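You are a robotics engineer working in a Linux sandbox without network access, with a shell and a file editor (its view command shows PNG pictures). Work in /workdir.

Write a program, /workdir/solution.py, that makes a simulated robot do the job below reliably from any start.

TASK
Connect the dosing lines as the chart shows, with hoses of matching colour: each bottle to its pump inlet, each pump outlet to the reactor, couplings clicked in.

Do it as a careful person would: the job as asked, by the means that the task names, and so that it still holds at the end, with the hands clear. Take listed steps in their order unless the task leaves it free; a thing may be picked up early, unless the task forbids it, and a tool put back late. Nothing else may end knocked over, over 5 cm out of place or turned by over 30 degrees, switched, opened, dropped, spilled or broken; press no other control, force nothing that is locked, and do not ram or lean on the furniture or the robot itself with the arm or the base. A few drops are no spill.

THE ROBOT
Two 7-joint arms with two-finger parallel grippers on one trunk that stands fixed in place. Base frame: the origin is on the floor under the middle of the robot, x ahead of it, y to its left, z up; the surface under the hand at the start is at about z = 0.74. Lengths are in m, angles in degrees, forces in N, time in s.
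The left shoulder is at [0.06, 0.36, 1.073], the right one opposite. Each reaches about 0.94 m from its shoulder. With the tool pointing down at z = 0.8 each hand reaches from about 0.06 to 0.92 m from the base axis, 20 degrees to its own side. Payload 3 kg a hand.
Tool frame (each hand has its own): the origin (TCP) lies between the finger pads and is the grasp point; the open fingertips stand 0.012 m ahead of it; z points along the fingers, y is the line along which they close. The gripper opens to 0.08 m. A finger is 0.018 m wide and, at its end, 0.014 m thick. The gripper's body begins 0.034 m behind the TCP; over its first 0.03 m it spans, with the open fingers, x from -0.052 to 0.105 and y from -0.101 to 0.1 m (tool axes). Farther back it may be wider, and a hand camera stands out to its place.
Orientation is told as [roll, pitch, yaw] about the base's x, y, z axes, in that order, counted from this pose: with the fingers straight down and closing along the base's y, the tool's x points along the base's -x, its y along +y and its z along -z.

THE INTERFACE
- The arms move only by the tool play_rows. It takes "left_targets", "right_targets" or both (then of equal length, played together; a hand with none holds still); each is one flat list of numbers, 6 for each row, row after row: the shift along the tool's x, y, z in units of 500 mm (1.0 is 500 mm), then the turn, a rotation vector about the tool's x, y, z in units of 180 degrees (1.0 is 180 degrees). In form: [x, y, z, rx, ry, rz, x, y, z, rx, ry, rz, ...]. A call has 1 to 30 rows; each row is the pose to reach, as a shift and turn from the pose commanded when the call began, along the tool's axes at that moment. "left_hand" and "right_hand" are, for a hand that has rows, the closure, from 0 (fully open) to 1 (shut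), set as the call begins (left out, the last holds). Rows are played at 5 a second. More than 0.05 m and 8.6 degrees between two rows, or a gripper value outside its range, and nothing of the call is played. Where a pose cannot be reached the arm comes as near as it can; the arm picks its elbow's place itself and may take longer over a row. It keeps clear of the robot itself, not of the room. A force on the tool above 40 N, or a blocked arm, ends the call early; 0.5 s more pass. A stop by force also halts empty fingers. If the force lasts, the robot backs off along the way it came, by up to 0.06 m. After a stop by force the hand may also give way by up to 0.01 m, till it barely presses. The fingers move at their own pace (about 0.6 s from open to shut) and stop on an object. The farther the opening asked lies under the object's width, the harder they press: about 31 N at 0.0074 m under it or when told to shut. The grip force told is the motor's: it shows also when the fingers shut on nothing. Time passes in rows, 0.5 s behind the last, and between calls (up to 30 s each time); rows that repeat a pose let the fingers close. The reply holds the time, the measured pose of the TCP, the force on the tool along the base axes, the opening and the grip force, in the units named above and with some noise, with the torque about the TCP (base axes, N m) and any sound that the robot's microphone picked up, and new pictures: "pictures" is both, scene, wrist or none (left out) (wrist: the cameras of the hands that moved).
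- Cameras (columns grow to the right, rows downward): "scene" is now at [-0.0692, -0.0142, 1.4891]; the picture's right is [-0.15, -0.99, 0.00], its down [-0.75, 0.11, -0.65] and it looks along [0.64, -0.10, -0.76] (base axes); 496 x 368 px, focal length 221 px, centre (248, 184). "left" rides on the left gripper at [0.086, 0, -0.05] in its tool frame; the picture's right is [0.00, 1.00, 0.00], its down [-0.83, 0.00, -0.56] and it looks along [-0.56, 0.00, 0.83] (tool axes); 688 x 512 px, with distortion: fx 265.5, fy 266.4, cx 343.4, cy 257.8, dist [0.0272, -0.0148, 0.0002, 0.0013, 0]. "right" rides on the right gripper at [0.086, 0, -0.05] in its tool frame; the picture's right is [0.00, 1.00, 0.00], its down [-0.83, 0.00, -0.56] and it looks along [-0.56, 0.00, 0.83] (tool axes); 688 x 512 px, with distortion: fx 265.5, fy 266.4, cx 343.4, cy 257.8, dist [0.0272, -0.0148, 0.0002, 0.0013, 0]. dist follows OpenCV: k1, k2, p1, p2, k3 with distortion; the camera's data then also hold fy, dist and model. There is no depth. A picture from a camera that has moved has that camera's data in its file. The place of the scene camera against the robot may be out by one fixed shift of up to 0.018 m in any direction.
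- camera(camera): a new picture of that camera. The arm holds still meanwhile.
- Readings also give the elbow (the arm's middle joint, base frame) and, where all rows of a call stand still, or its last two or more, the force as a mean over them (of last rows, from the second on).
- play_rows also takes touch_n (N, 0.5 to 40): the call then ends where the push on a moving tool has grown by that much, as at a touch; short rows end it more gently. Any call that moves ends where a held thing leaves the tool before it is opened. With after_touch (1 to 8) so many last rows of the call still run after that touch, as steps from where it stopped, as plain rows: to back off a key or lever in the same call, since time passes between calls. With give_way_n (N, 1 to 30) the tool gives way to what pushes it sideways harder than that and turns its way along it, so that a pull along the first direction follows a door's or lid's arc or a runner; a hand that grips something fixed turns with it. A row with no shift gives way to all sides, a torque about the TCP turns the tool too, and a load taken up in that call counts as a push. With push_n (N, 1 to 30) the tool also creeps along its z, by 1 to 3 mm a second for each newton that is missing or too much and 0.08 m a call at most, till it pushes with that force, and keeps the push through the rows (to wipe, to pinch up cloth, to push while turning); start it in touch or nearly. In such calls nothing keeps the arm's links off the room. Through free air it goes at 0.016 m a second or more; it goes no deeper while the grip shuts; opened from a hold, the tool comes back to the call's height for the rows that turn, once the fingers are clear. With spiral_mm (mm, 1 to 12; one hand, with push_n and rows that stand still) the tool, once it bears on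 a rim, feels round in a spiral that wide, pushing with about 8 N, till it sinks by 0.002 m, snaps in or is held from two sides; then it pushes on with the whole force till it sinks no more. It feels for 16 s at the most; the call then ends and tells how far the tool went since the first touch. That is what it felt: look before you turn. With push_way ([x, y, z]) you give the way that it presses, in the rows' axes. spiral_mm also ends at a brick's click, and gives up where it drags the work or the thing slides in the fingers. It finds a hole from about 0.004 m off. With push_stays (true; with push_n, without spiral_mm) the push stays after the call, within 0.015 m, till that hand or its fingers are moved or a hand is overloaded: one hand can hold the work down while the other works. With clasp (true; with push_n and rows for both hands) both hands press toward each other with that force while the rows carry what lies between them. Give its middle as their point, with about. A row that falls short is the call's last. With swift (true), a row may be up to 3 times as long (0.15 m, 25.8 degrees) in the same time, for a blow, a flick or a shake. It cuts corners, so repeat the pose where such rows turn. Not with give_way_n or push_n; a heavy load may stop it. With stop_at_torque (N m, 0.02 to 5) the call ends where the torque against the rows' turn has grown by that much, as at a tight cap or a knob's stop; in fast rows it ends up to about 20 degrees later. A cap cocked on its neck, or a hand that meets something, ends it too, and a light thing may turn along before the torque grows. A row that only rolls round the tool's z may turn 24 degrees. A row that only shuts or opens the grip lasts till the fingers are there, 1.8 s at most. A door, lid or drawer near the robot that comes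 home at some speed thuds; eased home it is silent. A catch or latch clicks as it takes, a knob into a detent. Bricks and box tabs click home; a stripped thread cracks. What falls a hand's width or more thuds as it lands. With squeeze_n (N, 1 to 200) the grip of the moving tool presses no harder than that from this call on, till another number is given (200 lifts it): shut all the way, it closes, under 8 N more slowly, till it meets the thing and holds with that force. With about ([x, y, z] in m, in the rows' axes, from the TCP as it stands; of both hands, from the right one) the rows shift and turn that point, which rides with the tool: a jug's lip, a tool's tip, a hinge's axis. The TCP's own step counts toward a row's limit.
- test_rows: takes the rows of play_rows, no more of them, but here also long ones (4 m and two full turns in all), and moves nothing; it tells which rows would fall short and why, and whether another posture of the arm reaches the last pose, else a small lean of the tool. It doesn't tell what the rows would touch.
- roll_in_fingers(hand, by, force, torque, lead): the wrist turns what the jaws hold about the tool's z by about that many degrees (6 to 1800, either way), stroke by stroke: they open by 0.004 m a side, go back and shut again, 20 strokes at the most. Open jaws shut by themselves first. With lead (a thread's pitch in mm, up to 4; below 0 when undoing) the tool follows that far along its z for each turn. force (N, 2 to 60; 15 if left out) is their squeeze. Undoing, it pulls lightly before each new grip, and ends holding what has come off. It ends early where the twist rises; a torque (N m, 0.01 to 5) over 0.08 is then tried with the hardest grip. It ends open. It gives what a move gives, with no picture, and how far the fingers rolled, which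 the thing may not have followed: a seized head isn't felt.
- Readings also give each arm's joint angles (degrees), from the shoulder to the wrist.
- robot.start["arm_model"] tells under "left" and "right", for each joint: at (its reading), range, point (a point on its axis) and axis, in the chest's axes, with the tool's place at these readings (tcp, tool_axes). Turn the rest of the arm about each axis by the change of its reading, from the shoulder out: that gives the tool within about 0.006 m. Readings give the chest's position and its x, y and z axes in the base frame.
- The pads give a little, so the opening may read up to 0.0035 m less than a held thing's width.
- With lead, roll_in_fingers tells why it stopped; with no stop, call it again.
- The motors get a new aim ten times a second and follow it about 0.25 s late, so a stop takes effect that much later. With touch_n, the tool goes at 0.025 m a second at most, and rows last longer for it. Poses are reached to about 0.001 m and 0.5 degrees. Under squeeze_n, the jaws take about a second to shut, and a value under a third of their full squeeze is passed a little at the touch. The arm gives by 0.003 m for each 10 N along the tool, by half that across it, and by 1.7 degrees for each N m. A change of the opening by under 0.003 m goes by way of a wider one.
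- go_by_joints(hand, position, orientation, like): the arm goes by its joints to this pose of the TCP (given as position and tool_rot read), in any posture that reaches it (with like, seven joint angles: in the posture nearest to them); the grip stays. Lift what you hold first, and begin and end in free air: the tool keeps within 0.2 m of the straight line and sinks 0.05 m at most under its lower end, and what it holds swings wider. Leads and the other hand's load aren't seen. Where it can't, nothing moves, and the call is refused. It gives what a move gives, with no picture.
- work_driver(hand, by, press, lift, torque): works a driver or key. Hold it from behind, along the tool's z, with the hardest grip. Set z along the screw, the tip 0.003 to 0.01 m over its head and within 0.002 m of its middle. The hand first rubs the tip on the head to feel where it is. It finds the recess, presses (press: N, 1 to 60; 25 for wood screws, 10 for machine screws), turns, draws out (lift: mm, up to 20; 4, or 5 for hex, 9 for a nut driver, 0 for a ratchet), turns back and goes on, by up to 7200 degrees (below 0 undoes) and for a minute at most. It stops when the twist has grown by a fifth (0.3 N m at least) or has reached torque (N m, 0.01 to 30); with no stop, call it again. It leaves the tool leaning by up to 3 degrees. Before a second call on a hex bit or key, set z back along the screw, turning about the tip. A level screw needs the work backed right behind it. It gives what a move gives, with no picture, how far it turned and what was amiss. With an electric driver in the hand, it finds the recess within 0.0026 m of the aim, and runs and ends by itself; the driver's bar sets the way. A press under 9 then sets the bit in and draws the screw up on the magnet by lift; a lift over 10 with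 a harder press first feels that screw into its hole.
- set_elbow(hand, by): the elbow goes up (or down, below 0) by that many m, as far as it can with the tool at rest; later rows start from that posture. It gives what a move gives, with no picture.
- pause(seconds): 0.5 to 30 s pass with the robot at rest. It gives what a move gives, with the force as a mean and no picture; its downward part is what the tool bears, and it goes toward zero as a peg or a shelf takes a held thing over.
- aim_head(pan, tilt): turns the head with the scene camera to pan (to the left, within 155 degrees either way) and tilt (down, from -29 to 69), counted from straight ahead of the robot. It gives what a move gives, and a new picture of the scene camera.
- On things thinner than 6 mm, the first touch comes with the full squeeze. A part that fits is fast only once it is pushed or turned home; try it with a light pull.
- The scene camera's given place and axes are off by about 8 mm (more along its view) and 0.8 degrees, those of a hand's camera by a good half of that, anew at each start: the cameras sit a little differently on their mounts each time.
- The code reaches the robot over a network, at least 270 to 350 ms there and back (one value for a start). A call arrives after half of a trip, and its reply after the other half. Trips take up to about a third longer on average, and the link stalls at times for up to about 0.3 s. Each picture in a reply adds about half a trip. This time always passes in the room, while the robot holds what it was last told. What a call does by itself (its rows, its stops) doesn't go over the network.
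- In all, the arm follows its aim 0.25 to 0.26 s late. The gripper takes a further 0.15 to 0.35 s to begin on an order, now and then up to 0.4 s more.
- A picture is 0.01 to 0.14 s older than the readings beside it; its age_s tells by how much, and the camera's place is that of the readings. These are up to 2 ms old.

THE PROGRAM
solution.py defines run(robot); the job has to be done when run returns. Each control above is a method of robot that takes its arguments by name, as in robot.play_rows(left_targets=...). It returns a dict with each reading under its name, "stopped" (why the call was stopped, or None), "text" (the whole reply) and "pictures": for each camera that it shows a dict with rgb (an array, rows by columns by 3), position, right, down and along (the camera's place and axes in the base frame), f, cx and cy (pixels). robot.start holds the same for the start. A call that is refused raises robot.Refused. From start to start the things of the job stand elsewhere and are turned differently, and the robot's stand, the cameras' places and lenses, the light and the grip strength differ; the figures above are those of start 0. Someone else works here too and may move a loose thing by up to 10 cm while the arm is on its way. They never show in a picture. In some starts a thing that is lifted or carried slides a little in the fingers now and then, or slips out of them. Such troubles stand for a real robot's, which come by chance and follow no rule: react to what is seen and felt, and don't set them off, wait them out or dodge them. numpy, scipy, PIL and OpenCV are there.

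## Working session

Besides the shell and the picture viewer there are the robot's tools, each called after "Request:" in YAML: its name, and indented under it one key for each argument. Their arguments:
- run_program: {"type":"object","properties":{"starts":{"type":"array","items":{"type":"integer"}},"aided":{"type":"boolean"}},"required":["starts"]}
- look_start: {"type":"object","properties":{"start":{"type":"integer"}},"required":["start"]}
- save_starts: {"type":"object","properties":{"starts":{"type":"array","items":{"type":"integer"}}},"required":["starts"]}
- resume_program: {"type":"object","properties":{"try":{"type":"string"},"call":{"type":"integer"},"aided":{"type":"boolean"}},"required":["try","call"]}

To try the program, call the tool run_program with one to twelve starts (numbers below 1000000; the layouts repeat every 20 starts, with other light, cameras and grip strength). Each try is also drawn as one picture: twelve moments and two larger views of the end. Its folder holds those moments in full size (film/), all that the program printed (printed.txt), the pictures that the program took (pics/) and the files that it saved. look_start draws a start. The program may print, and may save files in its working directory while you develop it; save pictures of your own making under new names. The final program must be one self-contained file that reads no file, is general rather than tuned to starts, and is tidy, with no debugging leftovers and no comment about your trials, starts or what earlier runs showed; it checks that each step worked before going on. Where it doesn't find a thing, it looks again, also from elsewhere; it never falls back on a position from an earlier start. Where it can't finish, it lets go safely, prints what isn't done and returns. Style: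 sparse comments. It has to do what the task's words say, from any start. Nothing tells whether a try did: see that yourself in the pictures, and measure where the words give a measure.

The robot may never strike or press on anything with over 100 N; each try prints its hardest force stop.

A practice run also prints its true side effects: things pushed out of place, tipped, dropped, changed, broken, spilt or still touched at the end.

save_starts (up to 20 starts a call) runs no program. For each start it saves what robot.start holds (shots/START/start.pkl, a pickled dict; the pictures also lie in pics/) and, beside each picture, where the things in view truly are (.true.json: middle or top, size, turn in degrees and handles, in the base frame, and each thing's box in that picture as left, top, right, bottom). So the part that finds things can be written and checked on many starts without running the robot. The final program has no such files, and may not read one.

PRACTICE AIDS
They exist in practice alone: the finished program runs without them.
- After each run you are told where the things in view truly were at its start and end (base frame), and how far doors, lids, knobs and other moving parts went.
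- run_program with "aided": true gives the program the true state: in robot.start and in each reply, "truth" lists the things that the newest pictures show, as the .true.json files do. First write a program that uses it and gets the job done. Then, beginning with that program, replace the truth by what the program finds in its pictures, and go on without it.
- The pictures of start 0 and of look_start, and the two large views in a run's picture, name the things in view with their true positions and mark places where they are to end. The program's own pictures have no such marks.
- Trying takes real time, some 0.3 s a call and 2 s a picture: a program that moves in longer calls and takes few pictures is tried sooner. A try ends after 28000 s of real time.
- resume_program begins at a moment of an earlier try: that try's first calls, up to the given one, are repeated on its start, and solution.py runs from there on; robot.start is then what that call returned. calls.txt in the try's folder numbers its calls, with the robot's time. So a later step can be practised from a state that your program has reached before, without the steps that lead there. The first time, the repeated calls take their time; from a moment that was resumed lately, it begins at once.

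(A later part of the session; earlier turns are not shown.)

```bash
cd /workdir; ls; wc -l src/*.py dev/*.py; cat src/a_geo.py src/b_see.py
```

```text
dev
pics
runs
shots
solution.py
src
start0
   111 src/a_geo.py
   216 src/b_see.py
   136 src/c_arm.py
    62 src/d_rig.py
   448 src/e_job.py
    76 dev/cfit.py
     8 dev/conv16.py
    29 dev/e1.py
    27 dev/e10.py
    28 dev/e11.py
    22 dev/e12.py
    36 dev/e2.py
    23 dev/e3.py
    25 dev/e4.py
    26 dev/e5.py
    32 dev/e6.py
    47 dev/e7.py
    46 dev/e8.py
   129 dev/e9.py
    40 dev/kin.py
   138 dev/lib.py
    19 dev/load.py
    16 dev/mont.py
    14 dev/t1.py
    21 dev/t10.py
    23 dev/t11.py
    12 dev/t12.py
    18 dev/t13.py
    14 dev/t14.py
    25 dev/t15.py
    18 dev/t16.py
    16 dev/t17.py
    23 dev/t18.py
    10 dev/t19.py
    29 dev/t2.py
    14 dev/t20.py
    17 dev/t21.py
    26 dev/t22.py
    22 dev/t23.py
    24 dev/t24.py
    21 dev/t25.py
    33 dev/t26.py
    29 dev/t27.py
    34 dev/t3.py
    23 dev/t4.py
    28 dev/t5.py
    25 dev/t6.py
    11 dev/t7.py
    21 dev/t8.py
    39 dev/t9.py
   105 dev/tail.py
    24 dev/tri0.py
    71 dev/vis.py
    27 dev/x1.py
  2557 total
"""Connects the dosing lines: every bottle to its pump inlet, every pump outlet to the reactor.

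One hand lifts a hose by its tube, the hands take its two couplings as they dangle, and each
plugs its end in. The pump's rows are done from the back to the front.
"""
from itertools import product

import cv2
import numpy as np
from scipy import ndimage
from scipy.optimize import least_squares
from scipy.sparse.csgraph import connected_components, dijkstra
from scipy.spatial import cKDTree
from scipy.spatial.transform import Rotation

SIDES = ("left", "right")
OTHER = {"left": "right", "right": "left"}
SIGN = {"left": 1, "right": -1}
X, Y, Z = np.eye(3)
TOOL_DOWN = np.diag([-1.0, 1.0, -1.0])
HANGING = np.diag([1.0, -1.0, -1.0])
CAMERA = np.array([0.086, 0, -0.05])

SURFACE = 0.74
PORT_HEIGHT = 0.1133
TUBE = 0.31
COUPLING = 0.035
NOSE = 0.015
BODY = np.array([[r * np.cos(a), r * np.sin(a), -z] for r, z in ((0.00817, 0), (0.00817, 0.025), (0.0057, 0.027))
                 for a in np.radians(22.5 + 45 * np.arange(8))])

# A coupling is held aslant: steeper, the hand meets the hose; flatter, its camera meets the pump.
SLANT = 44.0
GRIP_BACK = 0.0245
GRIP_OUT = 0.008


class Trouble(Exception):
    """A step did not go as planned."""


def unit(v):
    return np.asarray(v, float) / np.linalg.norm(v)


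def turn(axis, degrees):
    return Rotation.from_rotvec(unit(axis) * np.radians(degrees)).as_matrix()


def rotvec(matrix):
    return Rotation.from_matrix(matrix).as_rotvec()


def heading(azimuth):
    return np.array([np.cos(np.radians(azimuth)), np.sin(np.radians(azimuth)), 0.0])


def mirrored(side, azimuth):
    """An azimuth given for the left hand, as it is for this hand."""
    return azimuth if side == "left" else 360 - azimuth


def axes(azimuth, lean):
    """Tool axes with the camera toward the azimuth and the wrist leaning that way."""
    return turn(Z, azimuth - 180) @ turn(Y, -lean) @ TOOL_DOWN


def shifted(pose, by):
    return pose[0] + by, pose[1]


def steps(a, b, step, angle):
    return int(max(np.linalg.norm(b[0] - a[0]) / step, np.degrees(np.linalg.norm(rotvec(a[1].T @ b[1]))) / angle)) + 1


def between(a, b, n):
    """n even steps from one pose to another."""
    t = np.arange(1, n + 1)[:, None] / n
    return list(zip(a[0] + t * (b[0] - a[0]), a[1] @ Rotation.from_rotvec(t * rotvec(a[1].T @ b[1])).as_matrix()))


def hold_pose(shoulder, azimuth, axis=-Z):
    """Tool pose that grips a coupling from the azimuth; the axis points toward the coupling's tip."""
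    out = unit(heading(azimuth) - axis * (heading(azimuth) @ axis))
    c, s = np.cos(np.radians(SLANT)), np.sin(np.radians(SLANT))
    x, z = s * axis + c * out, c * axis - s * out
    return shoulder - GRIP_BACK * axis + GRIP_OUT * out, np.column_stack([x, np.cross(z, x), z])


def view_pose(target, azimuth, lean, distance):
    tool = axes(azimuth, lean)
    return target - tool @ (distance * np.array([-0.56, 0, 0.83]) + CAMERA), tool


HAND = [(np.array(middle), np.array(half), turn(Y, tilt)) for middle, half, tilt in (
    ((0, 0, -0.047), (0.020, 0.100, 0.013), 0),
    ((0, 0, -0.085), (0.032, 0.102, 0.025), 0),
    ((0, 0, -0.190), (0.055, 0.055, 0.080), 0),
    ((-0.042, 0, -0.075), (0.011, 0.035, 0.028), 0),
    ((0.060, 0, -0.080), (0.030, 0.008, 0.008), 0),
    ((0.095, 0, -0.070), (0.0125, 0.021, 0.0125), -34))]


def clearance(pose, points):
    """Distance of each point from the hand's body, camera and wrist; below zero inside them."""
    local = (points - pose[0]) @ pose[1]
    best = np.full(len(points), np.inf)
    for middle, half, frame in HAND:
        d = np.abs((local - middle) @ frame) - half
        best = np.minimum(best, np.linalg.norm(np.maximum(d, 0), axis=1) + np.minimum(d.max(1), 0))
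    return best


# Per colour: hue, its tolerance, and the mix of log channels in which a tube stands out, with the least contrast.
COLOURS = {"red": (0, 18, (1, -1, 0), 0.22),
           "yellow": (50, 16, (0.5, 0.5, -1), 0.22),
           "blue": (216, 16, (-1, 0, 1), 0.14)}


class View:
    """A picture with its camera; fix is the camera's error: shift and turn in its own axes, shift in the base's."""

    def __init__(self, picture, fix):
        self.rgb = np.asarray(picture["rgb"])
        self.lens = np.array([[picture["f"], 0, picture["cx"] - 0.5],
                              [0, picture.get("fy", picture["f"]), picture["cy"] - 0.5], [0, 0, 1.0]])
        self.dist = np.array(picture.get("dist", np.zeros(5)), float)
        told = np.column_stack([picture["right"], picture["down"], picture["along"]])
        self.told = np.array(picture["position"], float), Rotation.from_matrix(told).as_matrix()
        self.mount(fix)
        self.hue, self.sat, self.val = cv2.split(cv2.cvtColor(self.rgb.astype(np.float32) / 255, cv2.COLOR_RGB2HSV))

    def mount(self, fix):
        self.place = self.told[0] + self.told[1] @ fix[:3] + fix[6:]
        self.axes = self.told[1] @ Rotation.from_rotvec(fix[3:6]).as_matrix()

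    def project(self, points):
        c = (np.atleast_2d(points) - self.place) @ self.axes
        x, y = (c[:, :2] / np.maximum(c[:, 2:], 1e-3)).T
        k1, k2, p1, p2, k3 = self.dist
        r2 = np.minimum(x * x + y * y, 3.0)
        gain = 1 + r2 * (k1 + r2 * (k2 + r2 * k3))
        u = x * gain + 2 * p1 * x * y + p2 * (r2 + 2 * x * x)
        v = y * gain + p1 * (r2 + 2 * y * y) + 2 * p2 * x * y
        return np.column_stack([u, v]) * np.diag(self.lens)[:2] + self.lens[:2, 2]

    def rays(self, pixels):
        flat = cv2.undistortPoints(np.reshape(pixels, (-1, 1, 2)).astype(float), self.lens, self.dist)[:, 0]
        d = np.column_stack([flat, np.ones(len(flat))]) @ self.axes.T
        return d / np.linalg.norm(d, axis=1, keepdims=True)

    def on_level(self, pixels, z):
        d = self.rays(pixels)
        return self.place + d * ((z - self.place[2]) / np.minimum(d[:, 2:], -1e-3))

    def mask(self, colour, saturation):
        hue, tolerance = COLOURS[colour][:2]
        return (np.abs((self.hue - hue + 180) % 360 - 180) < tolerance) & (self.sat > saturation) & (self.val > 0.06)

    def hose_mask(self, colour):
        mix, least = COLOURS[colour][2:]
        tint = np.log(cv2.GaussianBlur(self.rgb.astype(np.float32), (0, 0), 0.7) + 4) @ np.float32(mix)
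        ground = cv2.medianBlur(np.clip(tint * 100 + 128, 0, 255).astype(np.uint8), 61) / 100 - 1.28
        return self.mask(colour, 0.55) | self.mask(colour, 0.3 if colour == "yellow" else 0.22) & (tint - ground > least)


def find_bores(view):
    """Grey spots that are wholly ringed by one of the colours, as (colour, pixel)."""
    found = []
    chroma = view.sat * view.val
    for colour in COLOURS:
        collar = view.mask(colour, 0.5) & (view.val > 0.12)
        holes, _ = ndimage.label(ndimage.binary_fill_holes(collar) & ~collar)
        for i, box in enumerate(ndimage.find_objects(holes)):
            box = tuple(slice(max(s.start - 4, 0), s.stop + 4) for s in box)
            hole = holes[box] == i + 1
            if hole.sum() < 6 or view.sat[box][hole].min() > 0.38:
                continue
            wide = ndimage.binary_dilation(hole, iterations=2)
            ring = np.median(chroma[box][wide & ~ndimage.binary_dilation(hole)])
            weight = np.clip((0.8 - chroma[box] / ring) / 0.5, 0, 1) * wide
            if weight.sum() >= 4:
                row, column = ndimage.center_of_mass(weight)
                found.append((colour, np.array([column + box[1].start, row + box[0].start])))
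    return found


def adjust(sights, fix):
    """The ports as (colour, point) and a better fix for each hand's camera, from sights (side, view, bores)."""
    ports = []
    for k, (_, view, bores) in enumerate(sights):
        for colour, pixel in bores:
            point = view.on_level(pixel, SURFACE + PORT_HEIGHT)[0]
            same = [p for p in ports if p[0] == colour and np.linalg.norm(p[1] - point) < 0.03]
            if same:
                same[0][2][k] = pixel
            else:
                ports.append((colour, point, {k: pixel}))
    ports = [p for p in ports if len(p[2]) >= 3]
    if not ports:
        return [], fix
    seen = np.array([[k in p[2] for p in ports] for k in range(len(sights))])
    pixels = np.array([[p[2].get(k, (0, 0)) for p in ports] for k in range(len(sights))])

    def fixes(x):
        return {side: fix[side] + change for side, change in zip(SIDES, x[:18].reshape(2, 9))}

    def misses(x):
        for side, view, _ in sights:
            view.mount(fixes(x)[side])
        return (np.array([view.project(x[18:].reshape(-1, 3)) for _, view, _ in sights]) - pixels) * seen[..., None]

    usual = np.tile(np.repeat([0.006, 0.012, 0.0003], 3), 2)
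    x = np.concatenate([np.zeros(18)] + [p[1] for p in ports])
    x = least_squares(lambda x: np.concatenate([misses(x).ravel() / 0.2, x[:18] / usual]), x, loss="soft_l1", x_scale=0.001).x
    agree = ((np.linalg.norm(misses(x), axis=2) < 1.5) & seen).sum(0)
    points = x[18:].reshape(-1, 3)
    good = (agree >= 3) & (np.abs(points[:, 2] - np.median(points[:, 2])) < 0.01)
    return [(p[0], point) for p, point, ok in zip(ports, points, good) if ok], fixes(x)


def outline(view, pose):
    """Corners of a coupling's outline in the picture, its sides and their outward normals."""
    pixels = view.project(pose[0] + BODY @ pose[1].T)
    hull = pixels[cv2.convexHull(pixels.astype(np.float32), returnPoints=False)[:, 0]]
    side = np.roll(hull, -1, 0) - hull
    return hull, side, side[:, ::-1] * [1, -1] / np.maximum(np.linalg.norm(side, axis=1, keepdims=True), 1e-9)


def edge_points(view, mask, pose, reach, count=120):
    """Where the colour ends, looked for across the outline."""
    hull, side, normal = outline(view, pose)
    ends = np.concatenate([[0], np.cumsum(np.linalg.norm(side, axis=1))])
    at = np.linspace(0, ends[-1], count, endpoint=False)
    k = np.minimum(np.searchsorted(ends, at, "right") - 1, len(side) - 1)
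    start = hull[k] + side[k] * ((at - ends[k]) / np.maximum(ends[k + 1] - ends[k], 1e-9))[:, None]
    t = np.arange(-reach - 2, reach + 2.1, 0.5)
    line = (start[:, None] + t[:, None] * normal[k][:, None]).astype(np.float32)
    rgb, inside = (cv2.remap(a.astype(np.float32), line[..., 0], line[..., 1], cv2.INTER_CUBIC) for a in (view.rgb, mask))
    change = np.linalg.norm(np.gradient(rgb, axis=1), axis=2)
    score = change[:, 4:-4] * np.clip(inside[:, :-8], 0, 1) * np.clip(1.3 - inside[:, 8:], 0.3, 1)
    near = score.argmax(1)[:, None] + np.arange(2, 7)
    weight = np.take_along_axis(change, near, 1)
    weight = np.clip(weight - 0.6 * weight.max(1, keepdims=True), 0, None) + 1e-9
    return (start + normal[k] * ((weight * t[near]).sum(1) / weight.sum(1))[:, None])[score.max(1) > 5]


def fit_coupling(views, colour, guess, shift, tilt):
    """The pose (shoulder, axes) that fits the pictures, and the share of its outline that agrees with them.

    shift (m) and tilt (degrees) tell how far the guess may be out.
    """
    spread = np.array([shift] * 3 + [np.radians(tilt)] * 2 + [0.17])
    masks = [view.mask(colour, 0.3) for view in views]

    def fit(frame):
        def posed(x):
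            return guess[0] + x[:3] * spread[:3], frame @ Rotation.from_rotvec(x[3:] * spread[3:]).as_matrix()

        def misses(x):
            outlines = [outline(view, posed(x)) for view in views]
            return np.concatenate([(e @ normal.T - (normal * hull).sum(1)).max(1)
                                   for e, (hull, _, normal) in zip(edges, outlines)])

        x = np.zeros(6)
        for reach, soft in ((9, 4.0), (5, 2.0), (3, 0.7), (2, 0.5)):
            edges = [edge_points(view, mask, posed(x), reach) for view, mask in zip(views, masks)]
            if min(map(len, edges)) < 20:
                return guess, 0.0
            x = least_squares(lambda x: np.concatenate([np.arctan(misses(x) / soft) * soft, x]), x, max_nfev=15).x
        return posed(x), np.clip(1 - (misses(x) / 1.5) ** 2, 0, None).sum() / 120 / len(views)

    return max((fit(guess[1] @ turn(Z, roll)) for roll in (0, 15, 30)), key=lambda f: f[1])


def find_coupling(view, colour, guess, reach):
    """The best fit of a coupling that points about as guessed and lies within reach of the guess."""
    half = guess[1][:, 2] * BODY[:, 2].min() / 2
    middle = guess[0] + half
    depth = max((middle - view.place) @ view.axes[:, 2], 0.05)
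    scale = view.lens[0, 0] / depth
    size = 2 * int(0.004 * scale) + 1
    mask = cv2.morphologyEx(view.mask(colour, 0.35).astype(np.uint8), cv2.MORPH_CLOSE, np.ones((3, 3)))
    mask = cv2.morphologyEx(mask, cv2.MORPH_OPEN, cv2.getStructuringElement(cv2.MORPH_ELLIPSE, (size, size)))
    _, _, stats, pixels = cv2.connectedComponentsWithStats(mask)
    starts = []
    for area, pixel in zip(stats[1:, 4] / scale ** 2 / 0.00043, pixels[1:]):
        ray = view.rays(pixel)[0]
        starts.append(view.place + ray * depth / np.sqrt(area) / (ray @ view.axes[:, 2]) - half)
    starts = sorted(starts, key=lambda p: np.linalg.norm(p - guess[0]))[:3]
    starts = [p for p in starts if np.linalg.norm(p - guess[0]) < reach + 0.02] + [guess[0]]
    fits = [fit_coupling([view], colour, (p, guess[1]), 0.01, 3.5) for p in starts]
    return max([f for f in fits if np.linalg.norm(f[0][0] - guess[0]) < reach] + [(guess, 0.0)], key=lambda f: f[1])


def plumbed(coupling):
    """A coupling that seems to hang nearly straight is taken as plumb: one picture tells a small tilt poorly."""
    axis = coupling[1][:, 2]
    if -axis[2] < np.cos(np.radians(6)):
        return coupling
    return coupling[0] + (axis + Z) * BODY[:, 2].min() / 2, HANGING


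def strands(points, cell=0.003, gap=0.016):
    """Centre lines, in steps of 5 mm, that start at a coupling of a hose in this cloud of points."""
    if len(points) < 30:
        return []
    cells = np.unique(np.round(points / cell), axis=0) * cell
    tree = cKDTree(cells)
    graph = tree.sparse_distance_matrix(tree, gap).tocsr()
    _, labels = connected_components(graph, directed=False)
    lines = []
    for label in np.flatnonzero(np.bincount(labels) >= 30):
        part = np.flatnonzero(labels == label)
        there = dijkstra(graph, False, part[0])[part]
        there = dijkstra(graph, False, part[there.argmax()])[part]
        back = dijkstra(graph, False, part[there.argmax()])[part]
        length = there.max()
        if length < 0.13:
            continue
        at = np.arange(0, length, 0.005)
        weight = np.exp(-0.5 * ((at[:, None] - there) / 0.004) ** 2) * (there + back < length + 0.012)
        line, bulk = weight @ cells[part] / weight.sum(1, keepdims=True), weight.sum(1)
        for way in (1, -1):
            if bulk[::way][1:5].mean() > 1.35 * np.median(bulk[::way][9:25]):
                lines.append(line[::way])
    return lines
```

```bash
cd /workdir; cat src/c_arm.py src/d_rig.py
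```

```text
class Arm:
    """An arm's kinematics, to foresee how its joints go along a path. q holds one posture in each row."""

    def __init__(self, model, chest):
        self.zero = np.array(model["at"])
        self.low, self.high = np.transpose(model["range"])
        self.axes = np.array([unit(a) for a in model["axis"]])
        self.points = np.add(model["point"], chest)
        self.tool = np.add(model["tcp"], chest), Rotation.from_matrix(np.transpose(model["tool_axes"])).as_matrix()

    def forward(self, q):
        """The tool's place and axes, and each joint's point and axis."""
        turns = Rotation.from_rotvec(((q - self.zero)[..., None] * self.axes).reshape(-1, 3), degrees=True).as_matrix()
        frame, origin, points, hinges = np.tile(np.eye(3), (len(q), 1, 1)), 0, [], []
        for k in range(7):
            points.append(frame @ self.points[k] + origin)
            hinges.append(frame @ self.axes[k])
            frame = frame @ turns[k::7]
            origin = points[-1] - frame @ self.points[k]
        return frame @ self.tool[0] + origin, frame @ self.tool[1], np.stack(points, 1), np.stack(hinges, 1)

    def toward(self, q, pose, rounds):
        """The postures after least joint motion toward the pose, and their margins to the joints' ends."""
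        for _ in range(rounds):
            place, frame, points, hinges = self.forward(q)
            miss = np.hstack([pose[0] - place, 0.3 * rotvec(pose[1] @ frame.swapaxes(1, 2))])
            effect = np.concatenate([np.cross(hinges, place[:, None] - points), 0.3 * hinges], 2)
            change = (effect @ np.linalg.solve(effect.swapaxes(1, 2) @ effect + 1e-4 * np.eye(6), miss[..., None]))[..., 0]
            q = q + np.degrees(change / np.maximum(np.abs(change).max(1, keepdims=True) / 0.3, 1))
        margin = np.minimum(q - self.low, self.high - q).min(1)
        return q, np.minimum(margin, 56 - 4000 * np.linalg.norm(miss, axis=1))

    def follow(self, q, path):
        """The least margin along the path for each posture at its start."""
        q, least = self.toward(np.atleast_2d(q), path[0], 2)
        for a, b in zip(path, path[1:]):
            for pose in between(a, b, steps(a, b, 0.025, 6)):
                q, margin = self.toward(q, pose, 2)
                least = np.minimum(least, margin)
        return least

    def stiff_path(self, q, shift):
        """Poses that shift the tool while the wrist's three joints rest."""
        q, poses = q[None].copy(), []
        for _ in range(9):
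            place, frame, points, hinges = self.forward(q)
            poses.append((place[0], frame[0]))
            q[0, :4] += np.degrees(np.linalg.pinv(np.cross(hinges[0, :4], place - points[0, :4]).T) @ shift / 8)
        return poses[2::2]

    def best_start(self, usual, path):
        """The posture, with the elbow swung from the usual one, that follows the path best, and its margin."""
        starts = self.toward(usual[None].astype(float), path[0], 15)[0]
        for _ in range(9):
            ends = self.toward(starts[[0, -1]] + np.outer([-5, 5], [-1, 0, 1, 0, 0, 0, 0]), path[0], 3)[0]
            starts = np.vstack([ends[0], starts, ends[1]])
        least = ndimage.minimum_filter1d(self.follow(starts, path), 3, mode="nearest")
        score = np.minimum(least, 15) - 0.4 * np.abs(np.arange(-9, 10))
        return starts[score.argmax()], score.max()


class Body:
    """The robot's two arms, with their newest readings."""

    def __init__(self, robot):
        self.robot = robot
        self.now = dict(robot.start)
        self.arms = {side: Arm(robot.start["arm_model"][side], robot.start["chest position"]) for side in SIDES}
        self.fix = {}
        for side in SIDES:
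            place, frame = self.pose(side)
            self.fix[side] = np.r_[np.zeros(6), place + frame @ CAMERA - robot.start["pictures"][side]["position"]]

    def call(self, control, **arguments):
        try:
            reply = getattr(self.robot, control)(**arguments)
        except self.robot.Refused as refusal:
            raise Trouble(f"{control} was refused: {refusal}") from None
        self.now.update(reply)
        return reply

    def pose(self, side):
        turned = Rotation.from_euler("xyz", self.now[side + "_tool_rot"], degrees=True).as_matrix()
        return np.array(self.now[side + "_position"], float), turned @ TOOL_DOWN

    def joints(self, side):
        return np.array(self.now[side + "_joint angles"], float)

    def gap(self, side):
        return self.now[side + "_finger_gap"]

    def load(self, side):
        """The weight that the hand bore when it last stood still."""
        return -self.now[side + "_mean force"][2]

    def look(self, side):
        return View(self.call("camera", camera=side)["pictures"][side], self.fix[side])

    def rows(self, side, poses):
        place, frame = self.pose(side)
        return [float(v) for p, f in poses for v in (*frame.T @ (p - place) / 0.5, *rotvec(frame.T @ f) / np.pi)]

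    def reaches(self, side, path):
        return "short" not in self.call("test_rows", **{side + "_targets": self.rows(side, path)})["text"]

    def move(self, paths, step=0.03, settle=0, **options):
        """Moves the hands together along straight lines through the poses of their paths."""
        lines = {side: [self.pose(side)] for side in paths}
        for k in range(max(map(len, paths.values()))):
            goals = {side: path[min(k, len(path) - 1)] for side, path in paths.items()}
            n = max(steps(lines[side][-1], goal, step, 7) for side, goal in goals.items())
            for side, goal in goals.items():
                lines[side] += between(lines[side][-1], goal, n)
        lines = {side: line[1:] + line[-1:] * settle for side, line in lines.items()}
        count = max(map(len, lines.values()))
        for part in np.array_split(np.arange(count), -(-count // 22)):
            rows = {side + "_targets": self.rows(side, [line[k] for k in part]) for side, line in lines.items()}
            reply = self.call("play_rows", **rows, **options)
            if reply["stopped"]:
                raise Trouble(reply["stopped"])
            for side, line in lines.items():
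                if steps(self.pose(side), line[part[-1]], 0.012, 5) > 1:
                    raise Trouble(f"the {side} hand fell short")

    def swing(self, side, pose, like):
        """Goes to a pose in free air by the joints, ending in a known posture."""
        orientation = Rotation.from_matrix(pose[1] @ TOOL_DOWN).as_euler("xyz", degrees=True)
        reply = self.call("go_by_joints", hand=side, position=pose[0].tolist(), orientation=orientation.tolist(),
                          like=[float(v) for v in like])
        if reply["stopped"]:
            raise Trouble(reply["stopped"])

    def grip(self, side, closure, **options):
        self.call("play_rows", **{side + "_targets": [0.0] * 24, side + "_hand": closure}, **options)


def column(top, radius, depth):
    """Points on the lid and the wall of an upright cylinder."""
    ring = np.array([heading(a) for a in range(0, 360, 20)]) * radius
    return np.vstack([top, top + ring / 2] + [top + ring - d * Z for d in np.arange(0, depth + 1e-6, 0.012)])


def arch(a, b):
    """Points along a hose that stands plugged into two ports."""
    t = np.radians(np.linspace(0, 180, 33))[:, None]
    rise = 0.14 - 0.25 * max(np.linalg.norm(b - a) - 0.07, 0)
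    bow = a + (b - a) * (1 - np.cos(t)) / 2 + Z * (COUPLING + rise * np.sin(t) ** 0.6)
    return np.vstack([bow] + [end + np.outer(np.arange(COUPLING, 0.08, 0.008), Z) for end in (a, b)])


class Line:
    """One connection: the hand on its side serves the bottle or the reactor, the other hand the pump."""

    def __init__(self, colour, side, pump, outer):
        self.colour, self.outer, self.inner = colour, side, OTHER[side]
        self.ports = {self.inner: pump, self.outer: outer}
        self.plugged = set()

    def __str__(self):
        return f"{self.colour} line on the {self.outer} of the pump"


class Rig:
    """The lines in their working order, and what stands in the hands' way."""

    def __init__(self, ports):
        self.lines = []
        for colour in COLOURS:
            points = sorted((point for c, point in ports if c == colour), key=lambda p: p[1])
            self.lines += [Line(colour, "left", points[2], points[3]), Line(colour, "right", points[1], points[0])]
        self.centre = np.mean([line.ports[line.inner] for line in self.lines], axis=0)
        self.table = self.centre[2] - PORT_HEIGHT
        cramped = "left" if self.centre[1] > 0 else "right"
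        row = {line.colour: line.ports[line.inner][0] for line in self.lines}
        self.lines.sort(key=lambda line: (-row[line.colour], line.inner != cramped))

        heights = np.arange(0, 0.27, 0.015)
        chart = [(self.centre[0] + 0.12 + h / 2, self.centre[1] + v, SURFACE + h) for h in heights for v in np.arange(-0.3, 0.31, 0.015)]
        tops = [point for _, point in ports]
        middles = [(a.ports[a.inner] + b.ports[b.inner]) / 2 for a, b in zip(self.lines[::2], self.lines[1::2])]
        self.fixed = np.vstack([chart] + [column(p, 0.01, 0) for p in tops] + [column(p - 0.012 * Z, 0.037, 0.1) for p in tops + middles])

    def hard(self):
        couplings = [column(line.ports[side] + 0.03 * Z, 0.008, 0.024) for line in self.lines for side in line.plugged]
        return np.vstack([self.fixed] + couplings)

    def soft(self):
        return np.vstack([self.fixed[:1]] + [arch(*line.ports.values()) for line in self.lines if len(line.plugged) == 2])

    def hides(self, eye, points):
        """Whether the lines of sight to the points pass the rig, its hoses or the chart."""
        hidden = np.zeros(len(points), bool)
        for low, high in (((-0.095, -0.22, -0.2), (0.12, 0.2, 0.17)), ((0.12, -0.36, -0.2), (0.6, 0.36, 0.17))):
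            t = (self.centre + np.array([low, high])[:, None] - eye) / (points - eye + 1e-12)
            hidden |= np.maximum(t.min(0).max(1), 0) < np.minimum(t.max(0).min(1), 1)
        return hidden
```

```bash
cd /workdir; cat src/e_job.py
```

```text
UPRIGHT = np.array([14, -35, -15, 140, -10, 75, -85])
ASLANT = np.array([67, -12, -20, 142, 68, 18, -85])
SURVEY = ((110, 15, 0.27), (180, 0, 0.25), (230, -10, 0.25), (270, -50, 0.22))
SECOND_SURVEY = ((160, 25, 0.25), (135, -5, 0.22), (205, -25, 0.22))
FREE = 1.13
HALF_OPEN = 0.6


class Job:
    """Azimuths are given as for the left hand and mirrored for the right one."""

    def __init__(self, robot):
        self.body = Body(robot)
        self.rig = None
        self.held = {}
        self.azimuth = {}
        self.unfit = set()

    def holding(self, side):
        gap = self.body.gap(side)
        return "tube" if 0.0025 < gap < 0.0115 else "coupling" if 0.0115 <= gap < 0.02 else None

    def tried(self, action, *arguments, **options):
        """Runs a step whose failure can be lived with."""
        try:
            action(*arguments, **options)
            return True
        except Trouble as trouble:
            print(trouble)
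            return False

    def rise(self, sides, height=FREE):
        poses = {side: self.body.pose(side) for side in sides}
        paths = {side: [shifted(pose, (height - pose[0][2]) * Z)] for side, pose in poses.items() if pose[0][2] < height - 0.02}
        if paths:
            self.tried(self.body.move, paths)

    def go(self, side, pose, like):
        """Brings an empty hand to a pose above the work."""
        self.rise([side], FREE - 0.02)
        if not self.tried(self.body.swing, side, pose, like):
            self.body.move({side: [pose]})

    def aside(self, side, y=0.0):
        """A pose that keeps this hand away from the other one's work at y."""
        return np.array([0.45, SIGN[side] * max(0.35, SIGN[side] * y + 0.4), FREE + 0.02]), axes(mirrored(side, 90), 0)

    # Finding the ports

    def survey(self):
        sights = []

        def note(side, view):
            sights.append((side, view, find_bores(view)))

        def spots():
            found = []
            for _, view, bores in sights:
                for colour, pixel in bores:
                    point = view.on_level(pixel, SURFACE + PORT_HEIGHT)[0]
                    if all(c != colour or np.linalg.norm(p - point) > 0.04 for c, p in found):
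                        found.append((colour, point))
            return np.array([point for _, point in found])

        for side in SIDES:
            note(side, View(self.body.now["pictures"][side], self.body.fix[side]))
        for x, y in ((0.55, 0), (0.7, 0), (0.55, 0.25), (0.55, -0.25), (0.7, 0.25), (0.7, -0.25)):
            if len(spots()) < 4:
                side = "left" if y >= 0 else "right"
                self.go(OTHER[side], self.aside(OTHER[side], y), UPRIGHT)
                self.tried(self.body.move, {side: [view_pose(np.array([x, y, SURFACE + PORT_HEIGHT]), 180, 0, 0.33)]})
                note(side, self.body.look(side))
        if len(spots()) < 4:
            raise Trouble("no ports found")

        for views in (SURVEY, SECOND_SURVEY):
            for side in SIDES:
                self.go(OTHER[side], self.aside(OTHER[side], np.median(spots()[:, 1]) - 0.05 * SIGN[side]), UPRIGHT)
                for azimuth, lean, distance in views:
                    pose = view_pose(np.median(spots(), axis=0), mirrored(side, azimuth), lean, distance)
                    self.tried(self.body.move, {side: [pose]}, step=0.04, settle=3)
                    note(side, self.body.look(side))
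            ports, fix = adjust(sights, self.body.fix)
            if all(sum(c == colour for c, _ in ports) == 4 for colour in COLOURS):
                self.body.fix, self.rig = fix, Rig(ports)
                return
        raise Trouble(f"only {len(ports)} ports could be told apart")

    # Lifting a hose by its tube

    def meeting(self, taker):
        """Where a coupling should hang for this hand to take it."""
        return np.array([np.clip(self.rig.centre[0] - 0.19, 0.40, 0.48), -0.05 * SIGN[taker], 1.05])

    def showing(self, giver, arc=0.06):
        """The pose in which a hand that holds the tube lets the far coupling hang at the meeting place."""
        return self.meeting(OTHER[giver]) + [0.007, 0.075 * SIGN[giver], TUBE - arc], axes(mirrored(giver, 85), 0)

    def home(self, side):
        place = np.array([max(0.38, self.rig.centre[0] - 0.19), self.rig.centre[1] + 0.3 * SIGN[side], FREE])
        self.go(side, (place, axes(mirrored(side, 90), -15)), UPRIGHT)

    def lying(self, side, colour):
        """The centre lines of loose hoses that this hand's camera sees on the table."""
        view = self.body.look(side)
        pixels = np.argwhere(view.hose_mask(colour))[:, ::-1]
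        if not len(pixels):
            return []
        points = view.on_level(pixels, self.rig.table + 0.012)
        return strands(points[(np.linalg.norm(points - view.place, axis=1) < 0.75) & ~self.rig.hides(view.place, points)])

    def tube_grip(self, hose, arc, lean):
        k = round((COUPLING + arc) / 0.005)
        if k + 4 >= len(hose):
            return None
        way = hose[k - 4] - hose[k + 4]
        return hose[k - 1:k + 2].mean(0) + 0.007 * Z, axes(np.degrees(np.arctan2(way[1], way[0])), lean)

    def pick_paths(self, side, grip, arc):
        """The way to a pose from which the tube is seen again, and the way on from the grip."""
        way = unit(grip[1][:, 0] * [1, 1, 0])
        shown = self.showing(side, arc)
        back = (shown[0][0] - grip[0][0]) * X
        hover = shifted(grip, 0.12 * Z + max(arc - 0.06, 0) * way)
        return ([shifted(grip, 0.3 * Z + 0.6 * back), hover],
                [shifted(grip, 0.1 * Z), shifted(grip, 0.31 * Z + 0.5 * back - 0.05 * way), shown])

    def choose_pick(self, line, hoses):
        options = []
        for side, hose, arc, lean in product(SIDES, hoses, (0.06, 0.045, 0.08, 0.1), (0, 15, -15)):
            grip = self.tube_grip(hose, arc, lean)
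            if grip:
                twist = np.degrees(np.arccos(unit(grip[1][:, 0] * [1, 1, 0]) @ Y * SIGN[side]))
                reach = np.linalg.norm(grip[0][:2] - self.body.arms[side].points[0, :2])
                cost = twist / 30 + abs(arc - 0.06) * 40 + abs(lean) / 12 + max(reach - 0.45, 0) * 8 + (side != line.inner) * 0.3
                options.append((cost, side, hose, arc, lean, grip))
        obstacles = np.vstack([self.rig.hard(), self.rig.soft()])
        for _, side, hose, arc, lean, grip in sorted(options, key=lambda option: option[0]):
            down, up = self.pick_paths(side, grip, arc)
            if min(clearance(pose, obstacles).min() for pose in (grip, down[1], up[0])) > 0.012:
                path = down + [grip] + up
                margin = self.body.arms[side].follow(self.body.joints(side), [self.body.pose(side)] + path)[0]
                if margin > 4 and self.body.reaches(side, path[:-1]):
                    return side, hose, arc, lean
        return None

    def pick(self, line):
        body = self.body
        for side in SIDES:
            self.home(side)
        choice = self.choose_pick(line, [hose for side in SIDES for hose in self.lying(side, line.colour)])
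        if not choice:
            raise Trouble("no hose found that can be gripped")
        side, hose, arc, lean = choice
        grip = self.tube_grip(hose, arc, lean)
        body.move({side: self.pick_paths(side, grip, arc)[0], OTHER[side]: [self.aside(OTHER[side], grip[0][1])]},
                  step=0.04, settle=2, **{side + "_hand": 0.65})
        again = [self.tube_grip(hose, arc, lean) for hose in self.lying(side, line.colour)]
        again = [pose for pose in again if pose and steps(pose, grip, 0.015, 15) == 1]
        if not again:
            raise Trouble("the hose no longer lies where it was seen")
        grip = again[0]
        body.move({side: [shifted(grip, 0.03 * Z), shifted(grip, 0.008 * Z)]}, step=0.02, settle=1)
        down = between(body.pose(side), shifted(grip, -0.012 * Z), 10)
        body.call("play_rows", **{side + "_targets": body.rows(side, down)}, touch_n=3)
        body.move({side: [shifted(body.pose(side), 0.0012 * Z)]})
        body.grip(side, 1.0, squeeze_n=15)
        if self.holding(side) != "tube":
            body.grip(side, HALF_OPEN)
            raise Trouble("the fingers missed the tube")
        body.move({side: self.pick_paths(side, grip, arc)[1]})

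    # Taking the couplings

    def carrying(self, side, point, azimuth):
        """The pose that holds this hand's coupling upright with its shoulder at the point."""
        if side not in self.held:
            return hold_pose(point, mirrored(side, azimuth))
        shoulder, slant = self.held[side]
        frame = axes(mirrored(side, azimuth), min(slant, 45.5))
        return point - frame @ shoulder, frame

    def raised(self, giver):
        return self.carrying(giver, self.meeting(OTHER[giver]) + [0, 0.08 * SIGN[giver], 0.235], 100)

    def sight(self, side, colour, guess, reach):
        for _ in range(2):
            coupling, quality = find_coupling(self.body.look(side), colour, guess, reach)
            if quality > 0.45:
                return plumbed(coupling)
        raise Trouble("the hanging coupling is not seen")

    def seat(self, side, coupling):
        """A coupling's shoulder in the tool's axes and its slant to the fingers."""
        place, frame = self.body.pose(side)
        axis = coupling[1][:, 2] @ frame
        return (coupling[0] - place) @ frame * [1, 0, 1], np.degrees(np.arctan2(axis[0], axis[2]))

    def measure(self, side, colour):
        """Looks whether the coupling has slid in the fingers; small changes in depth are taken for noise."""
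        if self.holding(side) != "coupling":
            raise Trouble(f"the {side} hand has lost its coupling")
        view, (place, frame) = self.body.look(side), self.body.pose(side)
        shoulder, slant = self.held[side]
        guess = place + frame @ shoulder, frame @ turn(Y, slant)
        coupling, quality = fit_coupling([view], colour, guess, 0.004, 2)
        if quality < 0.5:
            wider = [fit_coupling([view], colour, (guess[0] + slid * guess[1][:, 2], guess[1]), 0.006, 8) for slid in (0, 0.007, -0.007)]
            coupling, quality = max(wider + [(coupling, quality + 0.05)], key=lambda fit: fit[1])
        if quality > 0.25:
            seen = self.seat(side, coupling)
            depth, _, slid = (seen[0] - shoulder) @ turn(Y, slant)
            noise = abs(depth) < 0.003 and abs(seen[1] - slant) < 5
            self.held[side] = (shoulder + slid * turn(Y, slant)[:, 2], slant) if noise else seen

    def check_hold(self, line, side):
        self.measure(side, line.colour)
        shoulder, slant = self.held[side]
        room = clearance(self.entry(line, side)[2], self.rig.hard()).min()
        if not (room > 0.0005 and 0.017 < shoulder @ turn(Y, slant)[:, 2] < 0.034 and 35 < slant < 52):
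            self.unfit.add(side)
            raise Trouble(f"the coupling has slid in the {side} hand")

    def let_go(self, side):
        """Opens a hand and draws it off the hose."""
        self.body.grip(side, 0.4)
        self.held.pop(side, None)
        self.body.move({side: [shifted(self.body.pose(side), [0, 0.1 * SIGN[side], 0.05])]})

    def approach(self, side):
        """Two poses on the way to the meeting place, and the grip there."""
        grip, out = hold_pose(self.meeting(side), mirrored(side, 105)), heading(mirrored(side, 105))
        return [shifted(grip, 0.19 * out + 0.06 * Z), shifted(grip, 0.1 * out), grip]

    def hand_over(self, line):
        body = self.body
        giver = max(SIDES, key=lambda side: (self.holding(side) == "coupling", self.holding(side) == "tube"))
        taker, first = OTHER[giver], self.holding(giver) == "tube"
        place, out = self.meeting(taker), heading(mirrored(taker, 105))
        if self.holding(taker):
            self.let_go(taker)
        self.held.pop(taker, None)
        if not first:
            self.rise([giver], 1.2)
            body.move({giver: [self.raised(giver)]})
        approach = self.approach(taker)
        later = [self.raised(taker)] * first + self.route(line, taker) + self.entry(line, taker)
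        self.go(taker, approach[0], body.arms[taker].best_start(ASLANT, approach + later)[0])
        body.move({taker: [approach[1]]}, settle=3, **{taker + "_hand": 0.4})

        coupling = self.sight(taker, line.colour, (place, HANGING), 0.13)
        if np.linalg.norm(coupling[0] - place) > 0.025:
            body.move({giver: [shifted(body.pose(giver), place - coupling[0])]}, step=0.02, settle=10)
            coupling = self.sight(taker, line.colour, (place, coupling[1]), 0.05)
        for distance, reach in ((0.04, 0.03), (0, 0.015)):
            body.move({taker: [shifted(self.taking(taker, coupling), distance * out)]}, step=0.015, settle=2)
            coupling = self.sight(taker, line.colour, coupling, reach)
        if steps(body.pose(taker), self.taking(taker, coupling), 0.002, 10) > 1:
            body.move({taker: [self.taking(taker, coupling)]}, step=0.005, settle=1)
        self.held[taker] = self.seat(taker, coupling)
        body.grip(taker, 1.0, squeeze_n=200)
        if self.holding(taker) != "coupling":
            self.let_go(taker)
            raise Trouble("the fingers missed the coupling")
        self.measure(taker, line.colour)

    def taking(self, side, coupling):
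        return hold_pose(coupling[0], mirrored(side, 105), coupling[1][:, 2])

    # Plugging in

    def route(self, line, side):
        """The poses by which a hand brings its coupling near its port; the pump's hand comes low from the side."""
        azimuth = self.azimuth[side]
        pump, across = line.ports[line.inner], SIGN[line.outer]
        front = np.array([self.rig.centre[0] - 0.14, across * max(across * pump[1] + 0.05, 0), 1.0])
        low = np.array([self.rig.centre[0] - 0.12, pump[1] + across * 0.05, pump[2] + 0.057])
        out = heading(mirrored(side, azimuth))
        if side == line.inner:
            stops = (front, 95), (low, 105), (pump + 0.045 * Z + 0.035 * out, azimuth)
        else:
            beside = 0.15 * across * Y
            stops = (front + beside + 0.05 * Z, 100), (low + beside + 0.12 * Z, 100), (line.ports[side] + 0.13 * Z + 0.04 * out, azimuth)
        return [self.carrying(side, *stop) for stop in stops]

    def entry(self, line, side):
        """Near the port, over it, in it, and two poses on the way out."""
        azimuth = self.azimuth[side]
        out = heading(mirrored(side, azimuth))
        offsets = (0.045, 0.02), (0.02, 0), (0, 0), (0.02, 0.015), (0.05, 0.05)
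        return [self.carrying(side, line.ports[side] + up * Z + back * out, azimuth) for up, back in offsets]

    def choose_azimuths(self, line):
        hard, soft = self.rig.hard(), self.rig.soft()

        def score(side, azimuth, usual):
            self.azimuth[side] = azimuth
            entry = self.entry(line, side)
            room = min(clearance(pose, hard).min() for pose in entry)
            pressed = np.clip(0.008 - clearance(entry[2], soft), 0, 0.02).sum()
            path = [self.carrying(side, self.meeting(side), 105)] + self.route(line, side) + entry
            margin = self.body.arms[side].best_start(ASLANT, path)[1]
            return 6000 * min(room - 0.004, 0) + min(margin, 10) - 40 * pressed - 0.03 * abs(azimuth - usual)

        self.azimuth = {line.inner: max(range(120, 170, 5), key=lambda a: score(line.inner, a, 140)),
                        line.outer: max(range(55, 120, 10), key=lambda a: score(line.outer, a, 95))}

    def carry(self, line):
        self.body.move({side: self.route(line, side)[:2] for side in SIDES}, step=0.025, settle=1)
        for side in SIDES:
            self.check_hold(line, side)
        self.body.move({side: self.route(line, side)[2:] for side in SIDES}, step=0.025)

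    def press(self, line, side, **options):
        """Pushes the coupling down; tells whether it was heard to click at the right depth."""
        body = self.body
        reply = body.call("play_rows", **{side + "_targets": [0.0] * 30}, push_n=18,
                          push_way=(-Z @ body.pose(side)[1]).tolist(), **options)
        return "snap" in str(reply.get("heard")) and body.pose(side)[0][2] < self.entry(line, side)[2][0][2] + 0.005

    def push_in(self, line, side):
        body, over = self.body, self.entry(line, side)[1]
        body.move({side: [over]}, step=0.012, settle=3)
        free = body.load(side)
        if self.press(line, side, spiral_mm=5):
            return
        place, frame = body.pose(side)
        self.tried(body.move, {side: [(np.r_[place[:2], over[0][2]], frame)]}, step=0.005, settle=4)
        # The bottles stand loose: one that comes up with the coupling is set down at once.
        if body.load(side) < free + 0.9:
            raise Trouble("no click")
        self.press(line, side, spiral_mm=1)

    def plug(self, line, side):
        for _ in range(3):
            self.tried(self.body.move, {side: [self.entry(line, side)[0]]}, step=0.025, settle=1)
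            self.check_hold(line, side)
            if self.tried(self.push_in, line, side):
                line.plugged.add(side)
                self.leave(line, side)
                return
        self.unfit.add(side)
        raise Trouble("the coupling does not click in")

    def leave(self, line, side):
        """Opens a hand at its port and takes it up and away."""
        body = self.body
        self.tried(body.grip, side, HALF_OPEN)
        way_out = [pose for pose in self.entry(line, side)[3:] if pose[0][2] > body.pose(side)[0][2]]
        self.held.pop(side, None)
        if way_out:
            self.tried(body.move, {side: way_out}, step=0.022)
        away = 0.22 * Z + 0.04 * heading(mirrored(side, self.azimuth[side])) + 0.04 * SIGN[side] * Y
        self.tried(body.move, {side: body.arms[side].stiff_path(body.joints(side), away)}, step=0.035)

    # Starting over

    def unplug(self, line):
        """Takes the pump's end out again, to get hold of the hose."""
        body, side = self.body, line.inner
        self.go(line.outer, self.aside(line.outer, self.rig.centre[1]), UPRIGHT)
        self.held.clear()
        path = self.approach(side)[:2] + self.route(line, side) + self.entry(line, side)[:1:-1]
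        self.go(side, path[0], body.arms[side].best_start(ASLANT, path)[0])
        try:
            body.move({side: path[1:-2]}, step=0.025, **{side + "_hand": HALF_OPEN})
            body.move({side: path[-2:]}, step=0.01, settle=2)
            self.held[side] = self.seat(side, (line.ports[side], HANGING))
            body.grip(side, 1.0, squeeze_n=200)
            if self.holding(side) != "coupling":
                raise Trouble("the fingers missed the plugged coupling")
            body.move({side: [shifted(body.pose(side), 0.03 * Z)]}, step=0.003)
        except Trouble:
            self.leave(line, side)
            raise
        line.plugged.clear()
        self.back_out(line, [side])

    def back_out(self, line, sides):
        """Brings hands back from the rig by the way they came."""
        paths = {}
        for side in sides:
            stops, place = self.route(line, side), self.body.pose(side)[0]
            paths[side] = stops[np.argmin([np.linalg.norm(stop[0] - place) for stop in stops])::-1]
        self.tried(self.body.move, paths, step=0.025)

    def put_down(self):
        """Lays a hose that is still held on the table and opens the hands."""
        body = self.body
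        holders = [side for side in SIDES if self.holding(side)]
        for side in holders[1:]:
            self.tried(self.let_go, side)
        for side in holders[:1]:
            self.tried(self.go, OTHER[side], self.aside(OTHER[side]), UPRIGHT)
            self.rise([side], 1.2)
            x, frame = self.meeting(side)[0], body.pose(side)[1]
            path = [(np.array([x, SIGN[side] * y, SURFACE + z]), frame) for y, z in ((0.12, 0.35), (0.25, 0.15), (0.38, 0.06))]
            self.tried(body.move, {side: path}, step=0.02)
        for side in SIDES:
            self.tried(body.grip, side, HALF_OPEN)
        self.held.clear()
        self.rise(SIDES)

    # The whole job

    def work(self, line):
        if line.plugged:
            self.unplug(line)
        if not any(map(self.holding, SIDES)):
            self.pick(line)
        while not all(self.holding(side) == "coupling" for side in SIDES):
            self.hand_over(line)
        self.unfit.clear()
        try:
            self.carry(line)
            self.plug(line, line.inner)
            self.plug(line, line.outer)
        except Trouble:
            if line.plugged:
                self.leave(line, line.outer)
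            else:
                self.back_out(line, SIDES)
                if all(map(self.holding, SIDES)):
                    self.let_go(self.unfit.pop() if self.unfit else line.inner)
            raise

    def connect(self, line):
        self.choose_azimuths(line)
        if not any(self.tried(self.work, line) for _ in range(8)):
            self.put_down()

    def run(self):
        if not self.tried(self.survey):
            print("Not done: no line is connected.")
            return
        for line in self.rig.lines:
            self.connect(line)
        for side in SIDES:
            self.tried(self.home, side)
        for line in self.rig.lines:
            if len(line.plugged) < 2:
                print(f"Not done: the {line}.")


def run(robot):
    Job(robot).run()
```

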